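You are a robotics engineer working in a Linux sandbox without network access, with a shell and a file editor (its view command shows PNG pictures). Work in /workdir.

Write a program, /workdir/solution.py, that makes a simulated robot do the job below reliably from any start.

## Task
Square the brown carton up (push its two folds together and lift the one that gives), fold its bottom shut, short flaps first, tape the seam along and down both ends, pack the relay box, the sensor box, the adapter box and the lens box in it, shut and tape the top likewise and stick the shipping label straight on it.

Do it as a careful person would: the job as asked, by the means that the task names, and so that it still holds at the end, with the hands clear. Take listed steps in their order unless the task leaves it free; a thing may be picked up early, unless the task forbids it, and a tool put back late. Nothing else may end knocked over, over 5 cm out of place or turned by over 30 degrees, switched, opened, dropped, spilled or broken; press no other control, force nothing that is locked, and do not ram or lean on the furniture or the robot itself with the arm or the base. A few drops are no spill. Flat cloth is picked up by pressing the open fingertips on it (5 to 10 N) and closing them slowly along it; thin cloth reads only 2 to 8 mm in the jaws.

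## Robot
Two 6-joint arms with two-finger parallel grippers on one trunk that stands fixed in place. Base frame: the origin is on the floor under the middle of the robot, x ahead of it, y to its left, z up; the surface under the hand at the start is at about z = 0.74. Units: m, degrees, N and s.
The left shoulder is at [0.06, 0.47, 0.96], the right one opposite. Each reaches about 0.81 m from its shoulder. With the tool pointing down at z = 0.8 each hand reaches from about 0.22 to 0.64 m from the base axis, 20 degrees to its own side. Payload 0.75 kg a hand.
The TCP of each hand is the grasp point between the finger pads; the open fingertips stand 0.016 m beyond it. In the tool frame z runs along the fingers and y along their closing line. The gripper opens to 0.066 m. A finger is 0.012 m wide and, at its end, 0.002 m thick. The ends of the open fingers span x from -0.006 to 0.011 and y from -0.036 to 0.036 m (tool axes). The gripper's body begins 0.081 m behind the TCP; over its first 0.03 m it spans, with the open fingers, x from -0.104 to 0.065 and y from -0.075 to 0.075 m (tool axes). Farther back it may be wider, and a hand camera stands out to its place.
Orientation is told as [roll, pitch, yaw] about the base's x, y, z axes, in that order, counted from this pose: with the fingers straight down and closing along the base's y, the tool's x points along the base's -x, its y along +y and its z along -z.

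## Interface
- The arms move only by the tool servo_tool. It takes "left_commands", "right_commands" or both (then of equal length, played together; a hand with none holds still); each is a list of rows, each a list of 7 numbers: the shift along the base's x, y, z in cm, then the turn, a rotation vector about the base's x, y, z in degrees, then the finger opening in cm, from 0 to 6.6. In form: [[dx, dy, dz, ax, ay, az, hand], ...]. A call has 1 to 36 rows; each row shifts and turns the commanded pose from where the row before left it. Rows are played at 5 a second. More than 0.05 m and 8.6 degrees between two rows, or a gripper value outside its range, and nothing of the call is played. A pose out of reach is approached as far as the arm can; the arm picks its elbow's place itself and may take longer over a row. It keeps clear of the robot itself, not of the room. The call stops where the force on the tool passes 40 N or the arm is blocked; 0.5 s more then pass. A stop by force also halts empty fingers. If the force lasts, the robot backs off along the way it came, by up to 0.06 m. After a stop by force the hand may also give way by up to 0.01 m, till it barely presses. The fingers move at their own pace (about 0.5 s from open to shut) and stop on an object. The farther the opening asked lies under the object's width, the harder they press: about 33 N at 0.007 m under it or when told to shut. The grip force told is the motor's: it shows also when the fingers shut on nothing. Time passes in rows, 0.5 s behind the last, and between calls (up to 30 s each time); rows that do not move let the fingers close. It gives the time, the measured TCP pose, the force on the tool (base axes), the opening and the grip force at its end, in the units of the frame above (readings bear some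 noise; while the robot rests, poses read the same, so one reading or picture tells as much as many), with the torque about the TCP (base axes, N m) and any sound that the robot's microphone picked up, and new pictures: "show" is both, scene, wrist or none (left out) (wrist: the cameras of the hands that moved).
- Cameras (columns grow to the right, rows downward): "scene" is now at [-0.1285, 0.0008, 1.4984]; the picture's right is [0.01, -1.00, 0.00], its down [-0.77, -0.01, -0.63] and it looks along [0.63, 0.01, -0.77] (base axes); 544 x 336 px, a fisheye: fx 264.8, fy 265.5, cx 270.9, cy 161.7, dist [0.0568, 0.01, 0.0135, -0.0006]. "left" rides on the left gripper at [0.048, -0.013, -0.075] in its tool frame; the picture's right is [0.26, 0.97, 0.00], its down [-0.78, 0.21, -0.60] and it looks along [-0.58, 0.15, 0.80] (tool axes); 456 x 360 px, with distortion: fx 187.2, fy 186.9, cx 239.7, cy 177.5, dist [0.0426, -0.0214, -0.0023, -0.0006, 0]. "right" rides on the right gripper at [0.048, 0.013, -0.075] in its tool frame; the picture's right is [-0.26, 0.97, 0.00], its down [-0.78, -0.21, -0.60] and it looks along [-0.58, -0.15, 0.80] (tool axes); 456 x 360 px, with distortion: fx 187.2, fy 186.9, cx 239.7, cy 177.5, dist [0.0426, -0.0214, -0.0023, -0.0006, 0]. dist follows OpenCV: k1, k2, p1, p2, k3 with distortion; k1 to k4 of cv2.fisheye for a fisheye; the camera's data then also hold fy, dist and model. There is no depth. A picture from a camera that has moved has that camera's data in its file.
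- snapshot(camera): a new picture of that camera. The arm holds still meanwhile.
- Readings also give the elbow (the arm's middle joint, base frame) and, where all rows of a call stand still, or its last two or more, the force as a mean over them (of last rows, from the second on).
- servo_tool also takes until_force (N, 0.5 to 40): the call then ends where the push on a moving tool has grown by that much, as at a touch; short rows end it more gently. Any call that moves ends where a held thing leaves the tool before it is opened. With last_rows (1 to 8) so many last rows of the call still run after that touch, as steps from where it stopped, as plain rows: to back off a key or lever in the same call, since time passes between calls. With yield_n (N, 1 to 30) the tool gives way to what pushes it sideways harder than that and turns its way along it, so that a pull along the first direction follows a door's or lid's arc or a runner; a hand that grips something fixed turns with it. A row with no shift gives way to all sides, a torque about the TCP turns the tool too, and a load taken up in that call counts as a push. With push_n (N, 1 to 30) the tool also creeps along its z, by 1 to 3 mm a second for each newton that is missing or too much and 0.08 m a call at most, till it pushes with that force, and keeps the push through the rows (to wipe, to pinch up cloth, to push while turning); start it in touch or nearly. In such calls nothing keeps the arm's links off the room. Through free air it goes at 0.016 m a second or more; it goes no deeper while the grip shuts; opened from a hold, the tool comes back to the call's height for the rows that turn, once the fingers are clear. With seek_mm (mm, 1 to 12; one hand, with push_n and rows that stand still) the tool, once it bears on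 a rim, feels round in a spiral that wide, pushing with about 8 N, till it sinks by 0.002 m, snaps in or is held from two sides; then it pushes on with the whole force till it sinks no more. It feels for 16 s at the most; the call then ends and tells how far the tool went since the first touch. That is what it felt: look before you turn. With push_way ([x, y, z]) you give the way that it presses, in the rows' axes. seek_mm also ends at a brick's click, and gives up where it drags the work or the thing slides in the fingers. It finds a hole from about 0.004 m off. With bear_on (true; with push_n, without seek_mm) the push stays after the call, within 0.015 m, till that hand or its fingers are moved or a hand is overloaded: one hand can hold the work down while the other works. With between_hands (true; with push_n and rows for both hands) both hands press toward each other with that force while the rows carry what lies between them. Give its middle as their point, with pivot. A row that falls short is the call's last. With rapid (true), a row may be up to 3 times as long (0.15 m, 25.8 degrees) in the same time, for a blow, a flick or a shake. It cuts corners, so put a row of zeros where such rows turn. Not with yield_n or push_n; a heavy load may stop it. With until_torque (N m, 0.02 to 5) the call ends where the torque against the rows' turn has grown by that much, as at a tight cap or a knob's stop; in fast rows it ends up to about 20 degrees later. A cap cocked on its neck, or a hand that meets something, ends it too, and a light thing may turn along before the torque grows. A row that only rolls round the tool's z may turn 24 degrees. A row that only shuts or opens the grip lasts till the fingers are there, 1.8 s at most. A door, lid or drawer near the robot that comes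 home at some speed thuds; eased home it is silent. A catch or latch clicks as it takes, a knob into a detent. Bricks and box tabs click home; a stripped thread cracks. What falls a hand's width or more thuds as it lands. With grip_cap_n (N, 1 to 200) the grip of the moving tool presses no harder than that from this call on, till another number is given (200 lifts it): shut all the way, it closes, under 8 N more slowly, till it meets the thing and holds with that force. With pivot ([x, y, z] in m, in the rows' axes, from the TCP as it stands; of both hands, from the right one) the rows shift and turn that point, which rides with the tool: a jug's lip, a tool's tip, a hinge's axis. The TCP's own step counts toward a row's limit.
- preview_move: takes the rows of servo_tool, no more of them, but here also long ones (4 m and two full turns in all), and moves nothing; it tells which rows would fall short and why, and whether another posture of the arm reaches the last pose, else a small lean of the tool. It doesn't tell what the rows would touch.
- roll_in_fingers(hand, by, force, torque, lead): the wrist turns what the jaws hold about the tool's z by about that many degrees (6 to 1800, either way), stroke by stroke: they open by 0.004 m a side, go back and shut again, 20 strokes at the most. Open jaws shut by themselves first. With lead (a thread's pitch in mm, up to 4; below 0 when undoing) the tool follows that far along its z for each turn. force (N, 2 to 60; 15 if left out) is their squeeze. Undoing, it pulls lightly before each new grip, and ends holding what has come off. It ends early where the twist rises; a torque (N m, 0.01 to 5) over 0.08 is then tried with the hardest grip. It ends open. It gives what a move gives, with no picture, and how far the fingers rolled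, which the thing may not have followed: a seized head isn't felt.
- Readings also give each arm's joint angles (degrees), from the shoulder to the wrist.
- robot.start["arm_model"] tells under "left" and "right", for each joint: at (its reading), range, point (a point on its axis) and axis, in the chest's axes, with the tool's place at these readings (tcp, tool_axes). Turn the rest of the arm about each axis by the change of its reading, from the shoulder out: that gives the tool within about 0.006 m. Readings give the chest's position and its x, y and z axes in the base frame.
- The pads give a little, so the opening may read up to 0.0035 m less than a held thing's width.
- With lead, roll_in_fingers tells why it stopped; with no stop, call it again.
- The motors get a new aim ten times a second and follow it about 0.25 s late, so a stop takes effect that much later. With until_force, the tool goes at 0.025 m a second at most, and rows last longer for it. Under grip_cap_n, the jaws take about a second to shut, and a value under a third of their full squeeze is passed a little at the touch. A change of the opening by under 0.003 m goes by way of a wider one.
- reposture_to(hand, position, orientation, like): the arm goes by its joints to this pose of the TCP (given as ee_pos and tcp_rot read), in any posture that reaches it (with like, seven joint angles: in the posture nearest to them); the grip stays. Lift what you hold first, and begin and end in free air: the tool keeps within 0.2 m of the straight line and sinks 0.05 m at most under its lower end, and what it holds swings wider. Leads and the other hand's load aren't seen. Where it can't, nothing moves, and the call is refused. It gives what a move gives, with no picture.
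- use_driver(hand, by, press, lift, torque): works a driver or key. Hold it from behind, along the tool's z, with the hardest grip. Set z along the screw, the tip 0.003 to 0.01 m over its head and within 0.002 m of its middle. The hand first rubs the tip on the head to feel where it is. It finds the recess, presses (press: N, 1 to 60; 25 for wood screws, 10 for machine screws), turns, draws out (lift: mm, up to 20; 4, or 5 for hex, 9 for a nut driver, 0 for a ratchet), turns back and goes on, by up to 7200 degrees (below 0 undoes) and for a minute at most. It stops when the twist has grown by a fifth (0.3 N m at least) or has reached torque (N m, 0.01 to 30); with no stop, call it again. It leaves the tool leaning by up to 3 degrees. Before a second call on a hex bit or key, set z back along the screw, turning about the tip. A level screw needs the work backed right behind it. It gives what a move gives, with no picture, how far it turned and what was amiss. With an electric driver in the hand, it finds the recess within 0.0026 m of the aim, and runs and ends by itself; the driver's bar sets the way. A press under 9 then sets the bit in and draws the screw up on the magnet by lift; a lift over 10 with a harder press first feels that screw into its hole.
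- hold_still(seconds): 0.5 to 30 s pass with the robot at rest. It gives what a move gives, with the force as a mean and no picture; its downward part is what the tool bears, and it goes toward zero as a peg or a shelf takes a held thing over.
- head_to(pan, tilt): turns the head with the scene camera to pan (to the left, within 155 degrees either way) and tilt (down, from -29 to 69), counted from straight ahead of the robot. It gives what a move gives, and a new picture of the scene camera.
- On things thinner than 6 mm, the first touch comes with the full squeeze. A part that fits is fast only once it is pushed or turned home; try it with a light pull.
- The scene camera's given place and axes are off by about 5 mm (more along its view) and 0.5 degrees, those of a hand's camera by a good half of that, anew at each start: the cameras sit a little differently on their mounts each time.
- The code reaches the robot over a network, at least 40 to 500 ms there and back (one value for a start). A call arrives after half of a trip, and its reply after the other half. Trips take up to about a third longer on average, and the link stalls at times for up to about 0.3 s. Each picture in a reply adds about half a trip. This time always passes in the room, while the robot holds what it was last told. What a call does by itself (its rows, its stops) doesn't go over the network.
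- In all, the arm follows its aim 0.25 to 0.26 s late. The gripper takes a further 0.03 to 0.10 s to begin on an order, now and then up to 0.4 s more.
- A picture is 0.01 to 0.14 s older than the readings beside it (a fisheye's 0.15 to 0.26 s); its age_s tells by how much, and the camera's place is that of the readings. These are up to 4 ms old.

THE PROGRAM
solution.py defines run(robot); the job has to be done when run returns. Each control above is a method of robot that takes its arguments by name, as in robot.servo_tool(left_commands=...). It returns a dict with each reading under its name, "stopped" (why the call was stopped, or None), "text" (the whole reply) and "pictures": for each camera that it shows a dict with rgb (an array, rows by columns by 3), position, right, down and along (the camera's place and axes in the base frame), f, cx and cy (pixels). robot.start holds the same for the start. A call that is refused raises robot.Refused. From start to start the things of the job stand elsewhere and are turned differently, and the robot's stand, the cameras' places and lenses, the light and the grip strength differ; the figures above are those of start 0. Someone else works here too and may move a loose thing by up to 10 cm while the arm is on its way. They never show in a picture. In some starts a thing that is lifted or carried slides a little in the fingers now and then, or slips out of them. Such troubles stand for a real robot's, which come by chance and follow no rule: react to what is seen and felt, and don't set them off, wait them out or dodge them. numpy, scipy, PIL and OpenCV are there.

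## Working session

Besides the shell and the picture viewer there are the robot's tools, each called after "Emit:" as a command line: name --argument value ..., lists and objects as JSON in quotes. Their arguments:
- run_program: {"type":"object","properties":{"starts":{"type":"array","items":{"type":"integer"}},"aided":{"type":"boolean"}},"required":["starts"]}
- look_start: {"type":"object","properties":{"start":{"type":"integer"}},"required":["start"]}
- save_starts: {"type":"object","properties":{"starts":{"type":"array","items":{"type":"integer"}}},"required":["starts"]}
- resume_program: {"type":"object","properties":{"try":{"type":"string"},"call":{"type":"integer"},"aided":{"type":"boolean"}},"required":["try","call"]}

Start 0 reads:
clock: 0.0
left_ee_pos: [0.353, 0.2248, 1.0738]
left_tcp_rot: [0.4, 0.6, -0.1]
left_wrist_force: [-1.1, -1.2, 0.9]
left_ft_torque: [0.0, 0.0, 0.02]
left_finger_gap: 0.0659
left_gripper_force: 0.1
left_joint angles: [39.9, 4.9, 0.0, 81.3, 0.1, 94.5, 39.8]
left_elbow: [0.1249, 0.4151, 1.2541]
right_ee_pos: [0.3374, -0.1053, 0.9804]
right_tcp_rot: [-0.6, 0.4, 0.1]
right_wrist_force: [-0.6, -0.9, 0.1]
right_ft_torque: [0.04, 0.0, -0.01]
right_finger_gap: 0.0659
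right_gripper_force: 0.1
right_joint angles: [52.7, 21.0, 0.0, 76.4, 0.0, 83.4, 52.6]
right_elbow: [0.1591, -0.3399, 1.2189]
chest position: [0.0001, -0.0001, 0.9599]
chest axes: [[1.0, 0.0, 0.0], [0.0, 1.0, 0.0], [0.0, 0.0, 1.0]]
head pan, tilt: [0.6, 50.7]
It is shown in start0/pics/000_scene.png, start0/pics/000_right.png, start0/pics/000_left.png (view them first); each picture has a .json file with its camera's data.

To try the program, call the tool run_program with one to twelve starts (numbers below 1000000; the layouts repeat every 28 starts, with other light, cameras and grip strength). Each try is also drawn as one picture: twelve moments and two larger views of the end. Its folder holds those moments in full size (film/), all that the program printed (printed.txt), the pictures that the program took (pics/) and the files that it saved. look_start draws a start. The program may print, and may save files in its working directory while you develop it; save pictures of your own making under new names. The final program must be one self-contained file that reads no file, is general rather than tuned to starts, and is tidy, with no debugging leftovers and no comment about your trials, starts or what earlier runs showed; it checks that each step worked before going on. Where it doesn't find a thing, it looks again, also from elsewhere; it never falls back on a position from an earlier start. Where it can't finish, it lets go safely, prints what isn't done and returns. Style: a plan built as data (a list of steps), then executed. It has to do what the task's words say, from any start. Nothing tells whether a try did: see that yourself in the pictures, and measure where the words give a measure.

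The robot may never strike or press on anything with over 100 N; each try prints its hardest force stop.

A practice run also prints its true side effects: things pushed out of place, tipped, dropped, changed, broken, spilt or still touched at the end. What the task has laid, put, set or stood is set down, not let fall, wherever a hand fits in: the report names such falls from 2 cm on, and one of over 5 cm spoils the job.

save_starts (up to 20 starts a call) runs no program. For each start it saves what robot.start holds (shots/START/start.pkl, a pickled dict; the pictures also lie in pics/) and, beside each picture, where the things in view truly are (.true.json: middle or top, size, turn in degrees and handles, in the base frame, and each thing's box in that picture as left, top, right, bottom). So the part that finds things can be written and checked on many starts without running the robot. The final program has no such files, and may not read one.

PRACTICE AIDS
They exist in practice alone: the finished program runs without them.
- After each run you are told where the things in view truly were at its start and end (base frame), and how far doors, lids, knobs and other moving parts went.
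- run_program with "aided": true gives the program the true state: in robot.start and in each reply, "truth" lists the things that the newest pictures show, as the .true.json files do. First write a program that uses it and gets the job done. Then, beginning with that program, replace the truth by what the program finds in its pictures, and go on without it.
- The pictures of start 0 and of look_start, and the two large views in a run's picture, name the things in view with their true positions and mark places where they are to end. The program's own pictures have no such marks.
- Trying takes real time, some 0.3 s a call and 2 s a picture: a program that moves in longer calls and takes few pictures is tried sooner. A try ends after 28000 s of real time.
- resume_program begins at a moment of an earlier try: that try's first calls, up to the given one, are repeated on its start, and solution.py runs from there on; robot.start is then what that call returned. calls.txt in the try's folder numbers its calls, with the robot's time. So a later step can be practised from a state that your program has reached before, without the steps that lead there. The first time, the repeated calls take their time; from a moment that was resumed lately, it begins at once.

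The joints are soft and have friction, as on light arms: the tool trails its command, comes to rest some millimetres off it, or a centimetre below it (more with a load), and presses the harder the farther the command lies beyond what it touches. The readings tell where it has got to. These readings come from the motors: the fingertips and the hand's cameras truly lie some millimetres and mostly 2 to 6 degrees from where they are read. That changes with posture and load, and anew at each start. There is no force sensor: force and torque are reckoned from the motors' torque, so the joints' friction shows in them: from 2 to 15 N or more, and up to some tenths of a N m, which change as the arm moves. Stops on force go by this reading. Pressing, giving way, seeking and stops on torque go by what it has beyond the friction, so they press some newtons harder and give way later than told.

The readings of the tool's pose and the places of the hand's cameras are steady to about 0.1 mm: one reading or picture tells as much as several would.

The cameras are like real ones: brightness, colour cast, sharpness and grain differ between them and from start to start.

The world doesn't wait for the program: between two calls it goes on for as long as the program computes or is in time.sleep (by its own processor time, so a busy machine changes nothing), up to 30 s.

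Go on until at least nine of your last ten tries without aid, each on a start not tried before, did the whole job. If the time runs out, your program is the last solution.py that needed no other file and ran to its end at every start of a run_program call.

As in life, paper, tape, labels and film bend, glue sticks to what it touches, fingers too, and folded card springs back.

```bash
cd /workdir; ls -laR . | head -50; for f in start0/pics/*.json; do echo $f; cat $f; echo; done; nproc; free -g; python3 -c "import cv2,scipy,numpy,sys;print(cv2.__version__,scipy.__version__,numpy.__version__,sys.version)"
```

```text
.:
total 16
drwxr-xr-x  4 agent agent 4096 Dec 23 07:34 .
drwxr-xr-x 22 root  root  4096 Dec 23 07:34 ..
drwxr-xr-x  2 agent agent 4096 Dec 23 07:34 pics
drwxr-xr-x  3 agent agent 4096 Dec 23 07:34 start0

./pics:
total 8
drwxr-xr-x 2 agent agent 4096 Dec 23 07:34 .
drwxr-xr-x 4 agent agent 4096 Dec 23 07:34 ..

./start0:
total 12
drwxr-xr-x 3 agent agent 4096 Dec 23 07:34 .
drwxr-xr-x 4 agent agent 4096 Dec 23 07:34 ..
drwxr-xr-x 2 agent agent 4096 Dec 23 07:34 pics

./start0/pics:
total 792
drwxr-xr-x 2 agent agent   4096 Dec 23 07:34 .
drwxr-xr-x 3 agent agent   4096 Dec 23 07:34 ..
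-rw-r--r-- 1 agent agent    278 Jan  1  1970 000_left.json
-rw-r--r-- 1 agent agent 232174 Jan  1  1970 000_left.png
-rw-r--r-- 1 agent agent    278 Jan  1  1970 000_right.json
-rw-r--r-- 1 agent agent 274036 Jan  1  1970 000_right.png
-rw-r--r-- 1 agent agent    271 Jan  1  1970 000_scene.json
-rw-r--r-- 1 agent agent 281866 Jan  1  1970 000_scene.png
start0/pics/000_left.json
{"position": [0.3052, 0.2113, 1.1489], "right": [-0.2559, 0.9667, 0.0087], "down": [0.7809, 0.2014, 0.5913], "along": [0.5698, 0.1581, -0.8063], "f": 187.2, "cx": 239.7, "cy": 177.5, "fy": 186.9, "dist": [0.0426, -0.0214, -0.0023, -0.0006, 0], "model": "radial", "age_s": 0.071}
start0/pics/000_right.json
{"position": [0.2896, -0.0922, 1.055], "right": [0.2538, 0.9671, -0.0119], "down": [0.7802, -0.1974, 0.5937], "along": [0.5718, -0.16, -0.8046], "f": 187.2, "cx": 239.7, "cy": 177.5, "fy": 186.9, "dist": [0.0426, -0.0214, -0.0023, -0.0006, 0], "model": "radial", "age_s": 0.097}
start0/pics/000_scene.json
{"position": [-0.1285, 0.0008, 1.4984], "right": [0.0101, -0.9999, 0.0], "down": [-0.774, -0.0078, -0.6332], "along": [0.6332, 0.0064, -0.774], "f": 264.8, "cx": 270.9, "cy": 161.7, "fy": 265.5, "dist": [0.0568, 0.01, 0.0135, -0.0006], "model": "fisheye", "age_s": 0.188}
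2
               total        used        free      shared  buff/cache   available
Mem:               3           0           3           0           0           3
Swap:              0           0           0
4.12.0 1.16.1 2.3.5 3.13.15 (main, Aug  5 2026, 12:25:43) [GCC 15.3.0]
```

View /workdir/start0/pics/000_scene.png

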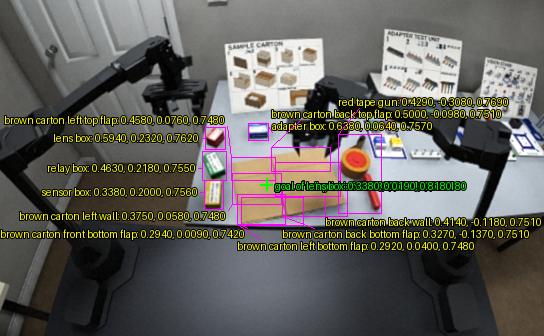

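View /workdir/start0/pics/000_right.png

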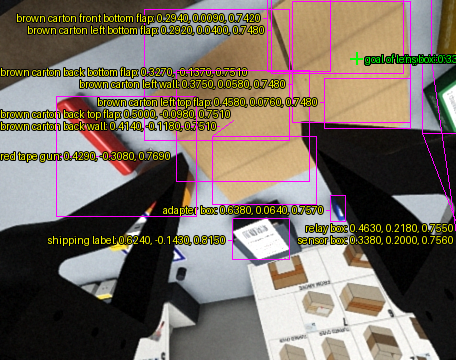

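View /workdir/start0/pics/000_left.png

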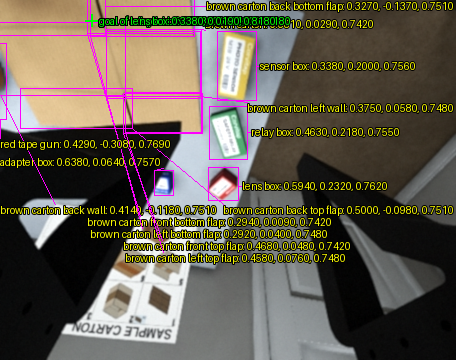

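Emit:
save_starts --starts '[0,1,2,3,4,5,6,7,8,9,10,11,12,13,14,15,16,17,18,19]'

```text
shots/0: start.pkl, pics/000_scene.true.json, pics/000_right.true.json, pics/000_left.true.json
shots/1: start.pkl, pics/000_scene.true.json, pics/000_right.true.json, pics/000_left.true.json
shots/2: start.pkl, pics/000_scene.true.json, pics/000_right.true.json, pics/000_left.true.json
shots/3: start.pkl, pics/000_scene.true.json, pics/000_right.true.json, pics/000_left.true.json
shots/4: start.pkl, pics/000_scene.true.json, pics/000_right.true.json, pics/000_left.true.json
shots/5: start.pkl, pics/000_scene.true.json, pics/000_right.true.json, pics/000_left.true.json
shots/6: start.pkl, pics/000_scene.true.json, pics/000_right.true.json, pics/000_left.true.json
shots/7: start.pkl, pics/000_scene.true.json, pics/000_right.true.json, pics/000_left.true.json
shots/8: start.pkl, pics/000_scene.true.json, pics/000_right.true.json, pics/000_left.true.json
shots/9: start.pkl, pics/000_scene.true.json, pics/000_right.true.json, pics/000_left.true.json
shots/10: start.pkl, pics/000_scene.true.json, pics/000_right.true.json, pics/000_left.true.json
shots/11: start.pkl, pics/000_scene.true.json, pics/000_right.true.json, pics/000_left.true.json
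shots/12: start.pkl, pics/000_scene.true.json, pics/000_right.true.json, pics/000_left.true.json
shots/13: start.pkl, pics/000_scene.true.json, pics/000_right.true.json, pics/000_left.true.json
shots/14: start.pkl, pics/000_scene.true.json, pics/000_right.true.json, pics/000_left.true.json
shots/15: start.pkl, pics/000_scene.true.json, pics/000_right.true.json, pics/000_left.true.json
shots/16: start.pkl, pics/000_scene.true.json, pics/000_right.true.json, pics/000_left.true.json
shots/17: start.pkl, pics/000_scene.true.json, pics/000_right.true.json, pics/000_left.true.json
shots/18: start.pkl, pics/000_scene.true.json, pics/000_right.true.json, pics/000_left.true.json
shots/19: start.pkl, pics/000_scene.true.json, pics/000_right.true.json, pics/000_left.true.json
```

Emit:
save_starts --starts '[20,21,22,23,24,25,26,27]'

```text
shots/20: start.pkl, pics/000_scene.true.json, pics/000_right.true.json, pics/000_left.true.json
shots/21: start.pkl, pics/000_scene.true.json, pics/000_right.true.json, pics/000_left.true.json
shots/22: start.pkl, pics/000_scene.true.json, pics/000_right.true.json, pics/000_left.true.json
shots/23: start.pkl, pics/000_scene.true.json, pics/000_right.true.json, pics/000_left.true.json
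shots/24: start.pkl, pics/000_scene.true.json, pics/000_right.true.json, pics/000_left.true.json
shots/25: start.pkl, pics/000_scene.true.json, pics/000_right.true.json, pics/000_left.true.json
shots/26: start.pkl, pics/000_scene.true.json, pics/000_right.true.json, pics/000_left.true.json
shots/27: start.pkl, pics/000_scene.true.json, pics/000_right.true.json, pics/000_left.true.json
```

```bash
cd /workdir; ls -R shots/0; cat shots/0/pics/000_scene.true.json; echo; python3 -c "
import pickle
d=pickle.load(open('shots/0/start.pkl','rb'))
for k,v in d.items():
    if k=='pictures':
        for c,p in v.items(): print(c,{a:(b.shape if hasattr(b,'shape') and a=='rgb' else b) for a,b in p.items()})
    else: print(k,':',v)
"
```

```text
shots/0:
pics
start.pkl

shots/0/pics:
000_left.json
000_left.png
000_left.true.json
000_right.json
000_right.png
000_right.true.json
000_scene.json
000_scene.png
000_scene.true.json
{"time_s": 0.0, "things": [{"name": "brown carton", "centre": [0.381, 0.029, 0.742], "size": [0.21, 0.101, 0.004], "yaw": -77.0, "tilt": 0, "foot_top_z": [0.74, 0.743]}, {"name": "relay box", "centre": [0.463, 0.218, 0.755], "size": [0.1, 0.056, 0.03], "yaw": 30.0, "tilt": 0, "foot_top_z": [0.74, 0.77], "box": [202, 151, 226, 180]}, {"name": "brown carton inside", "top": [0.338, 0.019, 0.818], "size": [0.198, 0.138], "yaw": -77.0}, {"name": "sensor box", "centre": [0.338, 0.2, 0.756], "size": [0.095, 0.05, 0.032], "yaw": 4.0, "tilt": 0, "foot_top_z": [0.74, 0.772], "box": [204, 180, 223, 209]}, {"name": "adapter box", "centre": [0.638, 0.064, 0.757], "size": [0.075, 0.054, 0.034], "yaw": -84.0, "tilt": 0, "foot_top_z": [0.74, 0.774], "box": [248, 123, 268, 140]}, {"name": "lens box", "centre": [0.594, 0.232, 0.762], "size": [0.06, 0.048, 0.045], "yaw": -28.0,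 "tilt": 0, "foot_top_z": [0.74, 0.785], "box": [205, 127, 225, 149]}, {"name": "shipping label", "centre": [0.624, -0.143, 0.815], "size": [0.076, 0.114, 0.0], "yaw": -77.0, "tilt": 0, "foot_top_z": [0.814, 0.816]}, {"name": "brown carton back bottom flap", "centre": [0.327, -0.137, 0.751], "handles": [[0.305, -0.177, 0.751]], "moves": "turns", "axis": [0.22, -0.98, 0.0], "pivot": [0.364, -0.129, 0.751], "now": 0.0, "shut_open": [90.0, 0.0], "box": [282, 184, 347, 216]}, {"name": "brown carton back wall", "centre": [0.414, -0.118, 0.751], "moves": "turns", "axis": [-0.98, -0.22, 0.0], "pivot": [0.437, -0.22, 0.749], "now": 178.0, "shut_open": [90.0, 0.0], "box": [275, 162, 340, 196]}, {"name": "brown carton front bottom flap", "centre": [0.294, 0.009, 0.742], "handles": [[0.258, 0.036, 0.742]], "moves": "turns", "axis": [-0.22, 0.98, 0.0], "pivot": [0.332, 0.018, 0.742], "now": 0.0, "shut_open": [90.0, 0.0], "box": [241, 197, 303, 225]}, {"name": "brown carton left bottom flap", "centre": [0.292, 0.04, 0.748], "handles": [[0.268, 0.01, 0.749]], "moves": "turns", "axis": [0.22, -0.98, 0.03], "pivot": [0.329, 0.048, 0.748], "now": 0.0, "shut_open": [90.0, 0.0], "box": [237, 194, 285, 224]}, {"name": "brown carton back top flap", "centre": [0.5, -0.098, 0.751], "handles": [[0.53, -0.092, 0.751]], "moves": "turns", "axis": [-0.22, 0.98, 0.0], "pivot": [0.463, -0.107, 0.751], "now": 0.0, "shut_open": [90.0, 0.0], "box": [271, 147, 330, 171]}, {"name": "brown carton left wall", "centre": [0.375, 0.058, 0.748], "moves": "turns", "axis": [-0.98, -0.22, 0.0], "pivot": [0.391, -0.015, 0.749], "now": 2.0, "shut_open": [90.0, 0.0], "box": [232, 173, 281, 204]}, {"name": "brown carton front top flap", "centre": [0.468, 0.048, 0.742], "handles": [[0.497, 0.054, 0.742]], "moves": "turns",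 "axis": [0.22, -0.98, 0.0], "pivot": [0.431, 0.04, 0.742], "now": 0.0, "shut_open": [90.0, 0.0]}, {"name": "red tape gun", "centre": [0.429, -0.308, 0.769], "size": [0.307, 0.125, 0.058], "yaw": 6.0, "tilt": 0, "foot_top_z": [0.74, 0.798], "handles": [[0.338, -0.335, 0.769]], "box": [338, 134, 381, 213]}, {"name": "brown carton left top flap", "centre": [0.458, 0.076, 0.748], "handles": [[0.487, 0.083, 0.748]], "moves": "turns", "axis": [-0.22, 0.98, -0.03], "pivot": [0.42, 0.068, 0.748], "now": 0.0, "shut_open": [90.0, 0.0], "box": [231, 157, 275, 180]}]}
stopped : None
text : clock: 0.0
left_ee_pos: [0.353, 0.2248, 1.0738]
left_tcp_rot: [0.4, 0.6, -0.1]
left_wrist_force: [-1.1, -1.2, 0.9]
left_ft_torque: [0.0, 0.0, 0.02]
left_finger_gap: 0.0659
left_gripper_force: 0.1
left_joint angles: [39.9, 4.9, 0.0, 81.3, 0.1, 94.5, 39.8]
left_elbow: [0.1249, 0.4151, 1.2541]
right_ee_pos: [0.3374, -0.1053, 0.9804]
right_tcp_rot: [-0.6, 0.4, 0.1]
right_wrist_force: [-0.6, -0.9, 0.1]
right_ft_torque: [0.04, 0.0, -0.01]
right_finger_gap: 0.0659
right_gripper_force: 0.1
right_joint angles: [52.7, 21.0, 0.0, 76.4, 0.0, 83.4, 52.6]
right_elbow: [0.1591, -0.3399, 1.2189]
chest position: [0.0001, -0.0001, 0.9599]
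chest axes: [[1.0, 0.0, 0.0], [0.0, 1.0, 0.0], [0.0, 0.0, 1.0]]
head pan, tilt: [0.6, 50.7]
clock : 0.0
left_ee_pos : [0.353, 0.2248, 1.0738]
left_tcp_rot : [0.4, 0.6, -0.1]
left_wrist_force : [-1.1, -1.2, 0.9]
left_ft_torque : [0.0, 0.0, 0.02]
left_finger_gap : 0.0659
left_gripper_force : 0.1
left_joint angles : [39.9, 4.9, 0.0, 81.3, 0.1, 94.5, 39.8]
left_elbow : [0.1249, 0.4151, 1.2541]
right_ee_pos : [0.3374, -0.1053, 0.9804]
right_tcp_rot : [-0.6, 0.4, 0.1]
right_wrist_force : [-0.6, -0.9, 0.1]
right_ft_torque : [0.04, 0.0, -0.01]
right_finger_gap : 0.0659
right_gripper_force : 0.1
right_joint angles : [52.7, 21.0, 0.0, 76.4, 0.0, 83.4, 52.6]
right_elbow : [0.1591, -0.3399, 1.2189]
chest position : [0.0001, -0.0001, 0.9599]
chest axes : [[1.0, 0.0, 0.0], [0.0, 1.0, 0.0], [0.0, 0.0, 1.0]]
head pan, tilt : [0.6, 50.7]
scene {'position': array([-1.2850e-01,  8.0000e-04,  1.4984e+00]), 'right': array([ 0.0101, -0.9999,  0.    ]), 'down': array([-0.774 , -0.0078, -0.6332]), 'along': array([ 0.6332,  0.0064, -0.774 ]), 'f': 264.8, 'cx': 270.9, 'cy': 161.7, 'fy': 265.5, 'dist': array([ 0.0568,  0.01  ,  0.0135, -0.0006]), 'model': 'fisheye', 'age_s': 0.188, 'rgb': (336, 544, 3)}
right {'position': array([ 0.2896, -0.0922,  1.055 ]), 'right': array([ 0.2538,  0.9671, -0.0119]), 'down': array([ 0.7802, -0.1974,  0.5937]), 'along': array([ 0.5718, -0.16  , -0.8046]), 'f': 187.2, 'cx': 239.7, 'cy': 177.5, 'fy': 186.9, 'dist': array([ 0.0426, -0.0214, -0.0023, -0.0006,  0.    ]), 'model': 'radial', 'age_s': 0.097, 'rgb': (360, 456, 3)}
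left {'position': array([0.3052, 0.2113, 1.1489]), 'right': array([-0.2559,  0.9667,  0.0087]), 'down': array([0.7809, 0.2014, 0.5913]), 'along': array([ 0.5698,  0.1581, -0.8063]), 'f': 187.2, 'cx': 239.7, 'cy': 177.5, 'fy': 186.9, 'dist': array([ 0.0426, -0.0214, -0.0023, -0.0006,  0.    ]), 'model': 'radial', 'age_s': 0.071, 'rgb': (360, 456, 3)}
arm_model : {'left': {'at': [39.87, 4.92, 0.0, 81.31, 0.12, 94.47, 39.78], 'range': [[-175.0, 175.0], [-104.0, 70.0], [0.0, 0.0], [2.0, 178.0], [-175.0, 175.0], [-105.0, 126.0], [-175.0, 175.0]], 'point': [[0.06, 0.47, -0.048], [0.06, 0.47, 0.0], [0.06, 0.47, 0.0], [0.1253, 0.4155, 0.2938], [0.2784, 0.2876, 0.3069], [0.355, 0.2236, 0.3135], [0.3539, 0.2242, 0.2088]], 'axis': [[0.0, 0.0, -1.0], [0.641, 0.7675, 0.0], [0.0, 0.0, 0.0], [0.641, 0.7675, 0.0], [-0.7658, 0.6397, -0.0658], [0.6411, 0.7674, -0.002], [0.0106, -0.0062, 0.9999]], 'slides': [False, False, False, False, False, False, False], 'tcp': [0.353, 0.2248, 0.1138], 'tool_axes': [[-1.0, 0.0009, 0.0098], [0.001, 1.0, 0.0062], [-0.0098, 0.0062, -0.9999]]}, 'right': {'at': [52.73, 21.04, 0.0, 76.35, 0.0, 83.4, 52.61], 'range': [[-175.0, 175.0], [-104.0, 70.0], [0.0, 0.0], [2.0, 178.0], [-175.0, 175.0], [-105.0, 126.0], [-175.0, 175.0]], 'point': [[0.06, -0.47, -0.0481], [0.06, -0.47, 0.0], [0.06, -0.47, 0.0], [0.1589, -0.34, 0.2586], [0.279, -0.1822, 0.2329], [0.339, -0.1033, 0.22], [0.3382, -0.1044, 0.1153]], 'axis': [[0.0, 0.0, 1.0], [-0.7958, 0.6055, 0.0], [0.0, 0.0, 0.0], [-0.7958, 0.6055, 0.0], [0.6005, 0.7892, -0.1287], [-0.7958, 0.6055, -0.0001], [-0.0083, -0.011, -0.9999]], 'slides': [False, False, False, False, False, False, False], 'tcp': [0.3374, -0.1055, 0.0203], 'tool_axes': [[-1.0, -0.0013, 0.0075], [-0.0014, 0.9999, -0.011], [-0.0075, -0.011, -0.9999]]}}
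```

```bash
cd /workdir; mkdir -p dev view; cat > dev/mont.py <<'E'
import sys,cv2,numpy as np
def mont(files,out,cols=2,scale=1.0,crop=None,label=True):
    ims=[]
    for f in files:
        im=cv2.imread(f) if isinstance(f,str) else f
        if crop: im=im[crop[1]:crop[3],crop[0]:crop[2]]
        im=cv2.resize(im,None,fx=scale,fy=scale,interpolation=cv2.INTER_CUBIC if scale>1 else cv2.INTER_AREA)
        if label and isinstance(f,str): cv2.putText(im,'/'.join(f.split('/')[-3:])[-34:],(3,12),0,0.4,(0,255,255),1)
        ims.append(im)
    h=max(i.shape[0] for i in ims);w=max(i.shape[1] for i in ims)
    rows=(len(ims)+cols-1)//cols
    M=np.zeros((rows*h,cols*w,3),np.uint8)
    for k,i in enumerate(ims): M[k//cols*h:k//cols*h+i.shape[0],k%cols*w:k%cols*w+i.shape[1]]=i
    cv2.imwrite(out,M)
if __name__=='__main__':
    out=sys.argv[1];cols=int(sys.argv[2]);scale=float(sys.argv[3]);crop=None;a=sys.argv[4:]
    if ',' in a[0]: crop=list(map(int,a[0].split(',')));a=a[1:]
    mont(a,out,cols,scale,crop)
E
python3 dev/mont.py view/a.png 1 4 170,20,480,240 shots/0/pics/000_scene.png
python3 dev/mont.py view/b.png 4 1.5 160,80,420,250 $(for i in $(seq 0 15); do echo shots/$i/pics/000_scene.png; done)
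python3 - <<'E'
import json,glob
for s in range(28):
    T={}
    for c in ['scene','left','right']:
        for t in json.load(open(f'shots/{s}/pics/000_{c}.true.json'))['things']: T[t['name']]=t
    print(s,' | '.join(f"{n.split()[-2 if n.endswith('box') else -1]} {T[n].get('centre',T[n].get('top'))} {T[n]['yaw']:.0f}" for n in ['brown carton','red tape gun','shipping label','relay box','sensor box','adapter box','lens box'] if n in T).replace(', ',','), T['brown carton']['size'],T['brown carton inside']['size'])
E
```

```text
0 carton [0.381,0.029,0.742] -77 | gun [0.429,-0.308,0.769] 6 | label [0.624,-0.143,0.815] -77 | relay [0.463,0.218,0.755] 30 | sensor [0.338,0.2,0.756] 4 | adapter [0.638,0.064,0.757] -84 | lens [0.594,0.232,0.762] -28 [0.21, 0.101, 0.004] [0.198, 0.138]
1 carton [0.417,0.009,0.742] -88 | gun [0.416,-0.311,0.769] 4 | label [0.631,-0.11,0.815] -80 | relay [0.459,0.214,0.755] 2 | sensor [0.342,0.193,0.756] -12 | adapter [0.65,0.117,0.757] -81 | lens [0.608,0.206,0.762] -7 [0.21, 0.101, 0.004] [0.198, 0.138]Traceback (most recent call last):
  File "<stdin>", line 6, in <module>
KeyError: 'brown carton'
```

View /workdir/view/a.png

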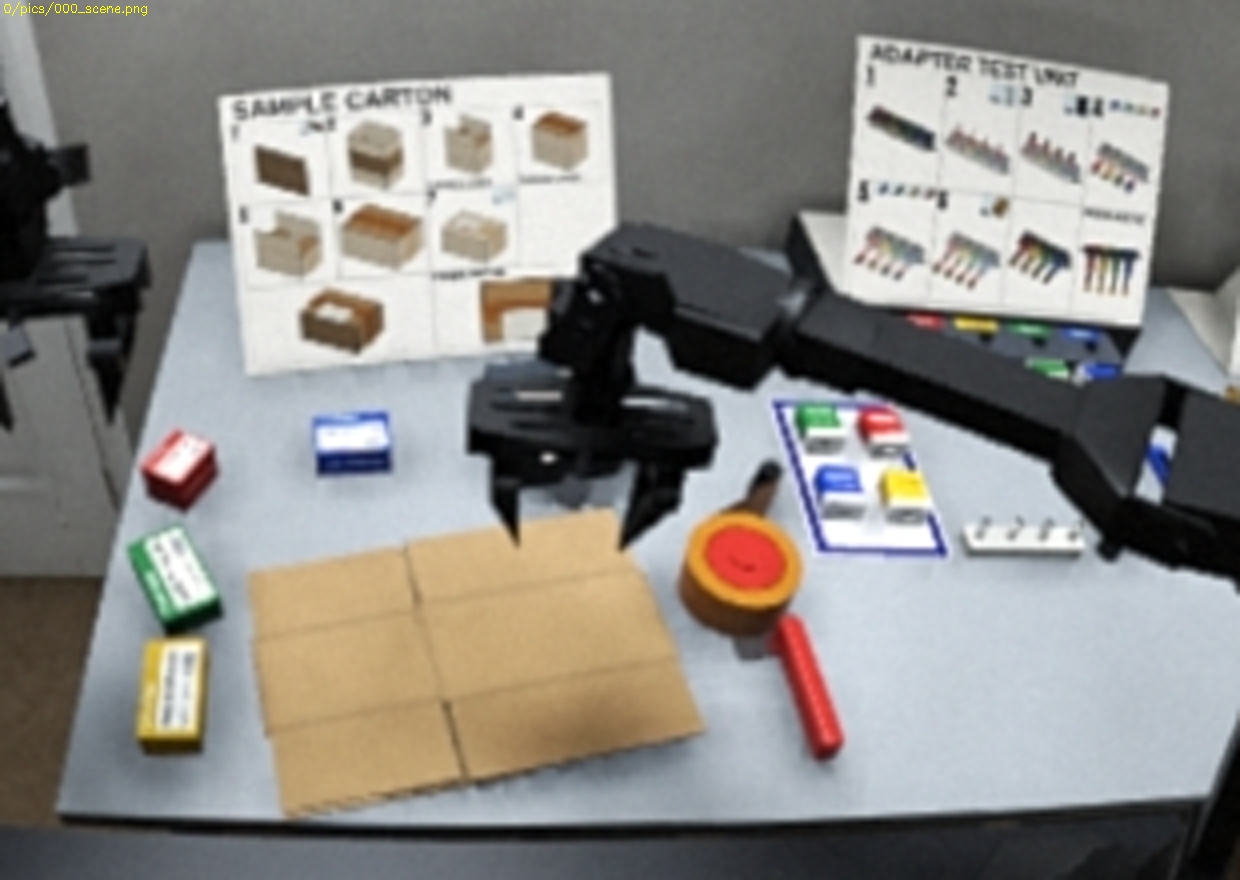

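View /workdir/view/b.png

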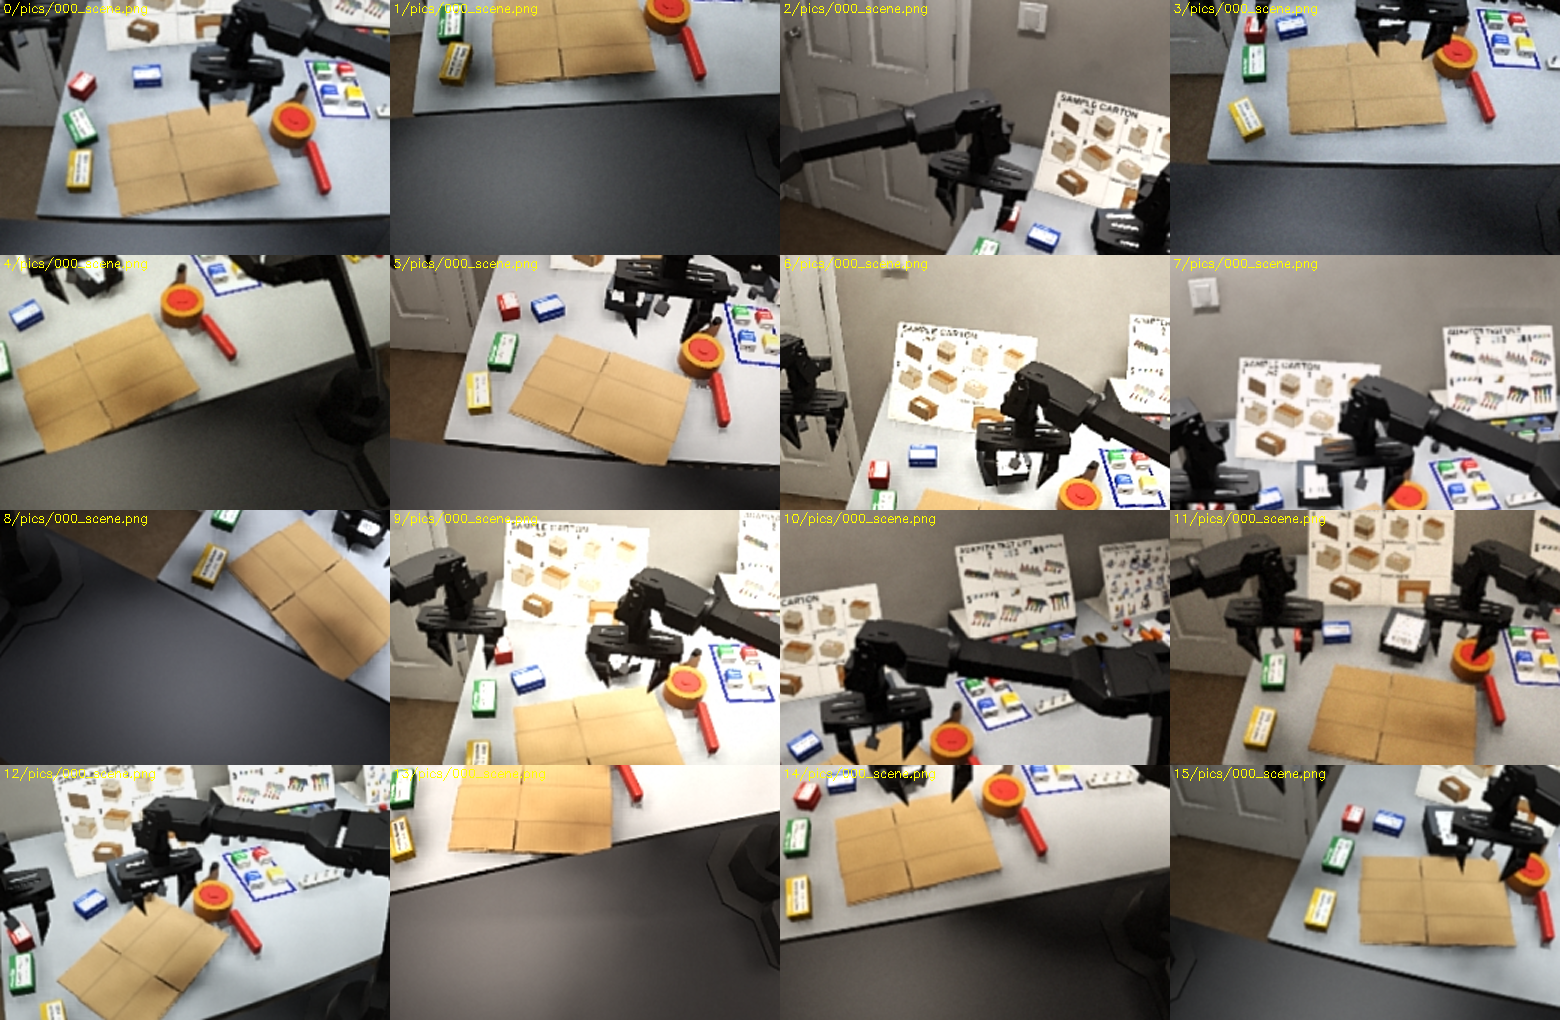

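```bash
cd /workdir; python3 - <<'E'
import json,glob,pickle
for s in range(28):
    T={}
    for c in ['scene','left','right']:
        for t in json.load(open(f'shots/{s}/pics/000_{c}.true.json'))['things']: T[t['name']]=t
    d=pickle.load(open(f'shots/{s}/start.pkl','rb'))
    def f(n):
        if n not in T: return '-'
        c=T[n].get('centre',T[n].get('top'))
        return f"{c[0]*1000:.0f},{c[1]*1000:.0f},{c[2]*1000:.0f},{T[n]['yaw']:.0f}"
    print(s,*[n[:3]+':'+f(n) for n in ['brown carton','red tape gun','shipping label','relay box','sensor box','adapter box','lens box']], d['chest position'][2])
    if 'brown carton' in T and T['brown carton']['size']!=[0.21,0.101,0.004]: print(T['brown carton'])
names=set()
for f in glob.glob('shots/*/pics/*.true.json'):
    for t in json.load(open(f))['things']: names.add((t['name'],str(t.get('size'))))
for n in sorted(names): print(n)
E
```

```text
0 bro:381,29,742,-77 red:429,-308,769,6 shi:624,-143,815,-77 rel:463,218,755,30 sen:338,200,756,4 ada:638,64,757,-84 len:594,232,762,-28 0.9599
1 bro:417,9,742,-88 red:416,-311,769,4 shi:631,-110,815,-80 rel:459,214,755,2 sen:342,193,756,-12 ada:650,117,757,-81 len:608,206,762,-7 0.9598
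2 bro:- red:418,-297,769,3 shi:651,-126,815,-72 rel:495,196,755,2 sen:336,225,756,10 ada:610,71,757,-99 len:643,176,762,2 0.9599
3 bro:- red:479,-299,769,9 shi:630,-112,815,-79 rel:492,213,755,8 sen:328,209,756,31 ada:617,133,757,-72 len:599,224,762,1 0.96
4 bro:345,23,742,-81 red:451,-302,769,9 shi:659,-119,815,-70 rel:482,182,755,3 sen:356,232,756,0 ada:606,94,757,-72 len:643,211,762,10 0.9598
5 bro:402,22,742,-109 red:464,-293,769,2 shi:672,-107,815,-105 rel:474,197,755,-1 sen:350,230,756,15 ada:632,107,757,-60 len:623,210,762,23 0.96
6 bro:405,27,742,-103 red:475,-295,769,1 shi:609,-105,815,-76 rel:461,190,755,6 sen:334,202,756,-26 ada:654,118,757,-85 len:567,222,762,6 0.9599
7 bro:- red:530,-293,769,13 shi:626,-57,815,-93 rel:468,204,755,10 sen:326,213,756,-11 ada:622,83,757,-74 len:599,230,762,-23 0.9601
8 bro:- red:453,-309,769,7 shi:610,-66,815,-85 rel:481,235,755,7 sen:313,198,756,7 ada:632,83,757,-107 len:654,177,762,-7 0.9599
9 bro:377,22,742,-77 red:501,-289,769,4 shi:619,-110,815,-69 rel:490,222,755,8 sen:309,203,756,8 ada:557,122,757,-63 len:652,203,762,20 0.9599
10 bro:419,25,742,-72 red:444,-292,769,1 shi:675,-144,815,-89 rel:467,225,755,-9 sen:345,191,756,4 ada:606,70,757,-65 len:592,173,762,24 0.96
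11 bro:- red:525,-286,769,5 shi:604,-97,815,-107 rel:490,220,755,7 sen:326,218,756,-4 ada:642,80,757,-81 len:607,162,762,3 0.9599
12 bro:385,-96,742,-55 red:496,-387,769,4 shi:654,-202,815,-83 rel:464,136,755,-4 sen:312,78,756,-1 ada:636,-66,757,-63 len:568,128,762,20 0.96
13 bro:393,-10,742,-106 red:468,-290,769,3 shi:621,-70,815,-104 rel:492,216,755,-7 sen:348,227,756,8 ada:620,94,757,-114 len:628,215,762,-10 0.9599
14 bro:418,18,742,-87 red:466,-310,769,4 shi:638,-61,815,-68 rel:490,220,755,-5 sen:319,216,756,1 ada:653,100,757,-93 len:618,192,762,-25 0.9602
15 bro:422,18,742,-77 red:525,-291,769,8 shi:619,-68,815,-73 rel:497,199,755,-1 sen:327,192,756,2 ada:644,99,757,-98 len:627,195,762,-2 0.96
16 bro:- red:459,-313,769,5 shi:650,-138,815,-93 rel:465,231,755,0 sen:311,225,756,22 ada:615,98,757,-100 len:632,215,762,11 0.9599
17 bro:- red:459,-313,769,5 shi:635,-115,815,-90 rel:470,220,755,3 sen:335,220,756,-2 ada:605,80,757,-86 len:595,210,762,-5 0.96
18 bro:410,30,742,-90 red:459,-313,769,5 shi:635,-115,815,-90 rel:470,220,755,3 sen:335,220,756,-2 ada:605,80,757,-86 len:595,210,762,-5 0.9599
19 bro:410,30,742,-90 red:459,-313,769,5 shi:635,-115,815,-90 rel:470,220,755,3 sen:335,220,756,-2 ada:605,80,757,-86 len:595,210,762,-5 0.9601
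20 bro:410,30,742,-90 red:459,-313,769,5 shi:635,-115,815,-90 rel:470,220,755,3 sen:335,220,756,-2 ada:605,80,757,-86 len:595,210,762,-5 0.96
21 bro:410,30,742,-90 red:459,-313,769,5 shi:635,-115,815,-90 rel:470,220,755,3 sen:335,220,756,-2 ada:605,80,757,-86 len:595,210,762,-5 0.96
22 bro:410,30,742,-90 red:459,-313,769,5 shi:635,-115,815,-90 rel:470,220,755,3 sen:335,220,756,-2 ada:605,80,757,-86 len:595,210,762,-5 0.96
23 bro:410,30,742,-90 red:459,-313,769,5 shi:635,-115,815,-90 rel:470,220,755,3 sen:335,220,756,-2 ada:605,80,757,-86 len:595,210,762,-5 0.9602
24 bro:410,30,742,-90 red:459,-313,769,5 shi:635,-115,815,-90 rel:470,220,755,3 sen:335,220,756,-2 ada:605,80,757,-86 len:595,210,762,-5 0.9599
25 bro:410,30,742,-90 red:459,-313,769,5 shi:635,-115,815,-90 rel:470,220,755,3 sen:335,220,756,-2 ada:605,80,757,-86 len:595,210,762,-5 0.9599
26 bro:410,30,742,-90 red:459,-313,769,5 shi:635,-115,815,-90 rel:470,220,755,3 sen:335,220,756,-2 ada:605,80,757,-86 len:595,210,762,-5 0.96
27 bro:410,30,742,-90 red:459,-313,769,5 shi:635,-115,815,-90 rel:470,220,755,3 sen:335,220,756,-2 ada:605,80,757,-86 len:595,210,762,-5 0.96
('adapter box', '[0.075, 0.054, 0.034]')
('brown carton', '[0.21, 0.101, 0.004]')
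('brown carton back bottom flap', 'None')
('brown carton back top flap', 'None')
('brown carton back wall', 'None')
('brown carton front bottom flap', 'None')
('brown carton front top flap', 'None')
('brown carton inside', '[0.198, 0.138]')
('brown carton left bottom flap', 'None')
('brown carton left top flap', 'None')
('brown carton left wall', 'None')
('label feeder', '[0.12, 0.118, 0.075]')
('lens box', '[0.06, 0.048, 0.045]')
('red tape gun', '[0.307, 0.125, 0.058]')
('relay box', '[0.1, 0.056, 0.03]')
('sensor box', '[0.095, 0.05, 0.032]')
('shipping label', '[0.076, 0.114, 0.0]')
```

```bash
cd /workdir
cat > dev/lib0.py <<'E'
import numpy as np, cv2, json, pickle, time
from scipy.spatial.transform import Rotation as Rot
np.set_printoptions(precision=4,suppress=True,linewidth=200)
R0=np.diag([-1.,1.,-1.])
def rpy2R(r): return Rot.from_euler('xyz',r,degrees=True).as_matrix()@R0
def R2rpy(R): return Rot.from_matrix(R@R0).as_euler('xyz',degrees=True)
def rot(axis,deg):
    a=np.array(axis,float); return Rot.from_rotvec(a/np.linalg.norm(a)*np.radians(deg)).as_matrix()
def rv(R): return np.degrees(Rot.from_matrix(R).as_rotvec())
def unit(v): v=np.array(v,float); return v/np.linalg.norm(v)
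def frame(z,x=None,y=None):
    z=unit(z)
    if x is not None:
        x=unit(np.array(x)-np.dot(x,z)*z); y=np.cross(z,x)
    else:
        y=unit(np.array(y)-np.dot(y,z)*z); x=np.cross(y,z)
    return np.column_stack([x,y,z])
class Kin:
    def __init__(s,m,chest):
        k=[0,1,3,4,5,6]
        s.at=np.array(m['at'])[k]; s.rng=np.array(m['range'])[k]; s.pt=np.array(m['point'])[k]+chest
        s.ax=np.array([unit(m['axis'][i]) for i in k]); s.tcp=np.array(m['tcp'])+chest
        s.R=Rot.from_matrix(np.array(m['tool_axes']).T).as_matrix()
    def fk(s,q,full=False):
        R=np.eye(3);t=np.zeros(3);A=[];P=[]
        Rs=Rot.from_rotvec(s.ax*np.radians(q-s.at)[:,None]).as_matrix()
        for i in range(6):
            A.append(R@s.ax[i]);P.append(R@s.pt[i]+t)
            t=t+R@(s.pt[i]-Rs[i]@s.pt[i]);R=R@Rs[i]
        if full: return R@s.tcp+t,R@s.R,np.array(A),np.array(P)
        return R@s.tcp+t,R@s.R
    def ik(s,p,R,q0,n=60):
        q=np.array(q0,float)
        for _ in range(n):
            pp,RR,A,P=s.fk(q,True)
            e=np.r_[p-pp,0.2*np.radians(rv(R@RR.T))]
            if np.linalg.norm(e)<1e-4: break
            J=np.vstack([np.cross(A,pp-P).T,0.2*A.T])
            d=np.degrees(J.T@np.linalg.solve(J@J.T+1e-4*np.eye(6),e))
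            d*=min(1,20/np.abs(d).max())
            q=np.clip(q+d,s.rng[:,0],s.rng[:,1])
        return q,np.linalg.norm(e)
class Bot:
    def __init__(s,robot):
        s.r=robot; s.st=dict(robot.start); s.n=0
        s.grip={h:min(6.6,s.st[h+'_finger_gap']*100+.01) for h in('left','right')}
        s.cmd={h:s.pose(h) for h in('left','right')}
    def pose(s,h): return np.array(s.st[h+'_ee_pos']),rpy2R(s.st[h+'_tcp_rot'])
    def up(s,r):
        s.st.update(r); s.last=r; return r
    def rep(s,h,tag=''):
        p,R=s.pose(h)
        print(f"{tag} t={s.st['clock']:.1f} {h[0]} p={p} rpy={s.st[h+'_tcp_rot']} dp={np.round((p-s.cmd[h][0])*1000,1)} dR={np.round(rv(R@s.cmd[h][1].T),1)} F={s.st[h+'_wrist_force']} gap={s.st[h+'_finger_gap']} q={s.st[h+'_joint angles']} stop={s.st['stopped']}")
    def rows(s,h,way,step,ang):
        p,R=s.cmd[h];g=s.grip[h];out=[]
        for w in way:
            p1=p if w[0] is None else np.array(w[0],float);R1=R if w[1] is None else w[1]
            g1=w[2] if len(w)>2 and w[2] is not None else g
            d=p1-p;a=rv(R1@R.T)
            n=max(1,int(np.ceil(max(np.linalg.norm(d)/step,np.linalg.norm(a)/ang)-1e-6)))
            if len(w)>3: n=max(n,w[3])
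            out+=[list(d*100/n)+list(a/n)+[g1]]*n
            p,R,g=p1,R1,g1
        return out,(p,R),g
    def go(s,left=None,right=None,step=.03,ang=7,**kw):
        C={}
        for h,w in(('left',left),('right',right)):
            if w is not None: C[h],s.cmd[h],s.grip[h]=s.rows(h,w,step,ang)
        n=max(map(len,C.values()))
        for h in C: C[h]=C[h]+[[0]*6+[s.grip[h]]]*(n-len(C[h]))
        for i in range(0,n,36):
            r=s.up(s.r.servo_tool(**{h+'_commands':[[float(x) for x in row] for row in C[h][i:i+36]] for h in C},**kw))
            if r['stopped']:
                print('STOP',r['stopped'])
                for h in C: s.cmd[h]=s.pose(h)
                break
        return r
    def mv(s,h,p=None,R=None,g=None,**kw): return s.go(**{h:[(p,R,g)]},**kw)
    def repo(s,h,p,R,like=None):
        kw={} if like is None else dict(like=list(map(float,like)))
        r=s.up(s.r.reposture_to(hand=h,position=list(map(float,p)),orientation=list(map(float,R2rpy(R))),**kw)); s.cmd[h]=(np.array(p,float),R); return r
    def snap(s,c):
        r=s.up(s.r.snapshot(camera=c)); return r['pictures'][c]
CAM={'left':(np.array([.048,-.013,-.075]),np.array([[.26,.97,0],[-.78,.21,-.6],[-.58,.15,.8]])),'right':(np.array([.048,.013,-.075]),np.array([[-.26,.97,0],[-.78,-.21,-.6],[-.58,-.15,.8]]))}
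E
cat > dev/e1.py <<'E'
def run(robot):
    b=Bot(robot)
    r=b.up(robot.head_to(pan=0,tilt=50)); print(r['text'])
    r=b.go(right=[([.30,-.33,.95],rpy2R([0,0,0]))],left=[([.33,.25,.95],rpy2R([0,0,0]))]); print(r['text'])
    b.rep('left');b.rep('right')
    b.snap('scene');b.snap('right')
    for p,o in [([.44,-.31,.87],[0,20,0]),([.52,-.31,.84],[0,20,0]),([.56,-.31,.82],[0,10,0]),([.55,-.33,.82],[0,0,60]),([.54,-.37,.80],[0,0,90]),([.54,-.37,.88],[0,0,90]),([.54,-.25,.88],[0,0,-60]),([.54,-.25,.80],[0,0,-80]),([.54,-.25,.9],[0,0,0]),([.54,-.115,.89],[0,-15,0]),([.53,-.115,.80],[0,-25,0])]:
        b.mv('right',p,rpy2R(o)); b.rep('right'); b.snap('right')
    b.snap('scene');b.snap('left')
    b.mv('right',[.4,-.3,.95],rpy2R([0,0,0]))
    for p,o in [([.62,.10,.9],[0,-35,0]),([.66,.06,.88],[0,-40,0])]:
        b.mv('left',p,rpy2R(o)); b.rep('left'); b.snap('left')
    b.snap('scene')
E
cat dev/lib0.py dev/e1.py > solution.py
```

```text
(no output)
```

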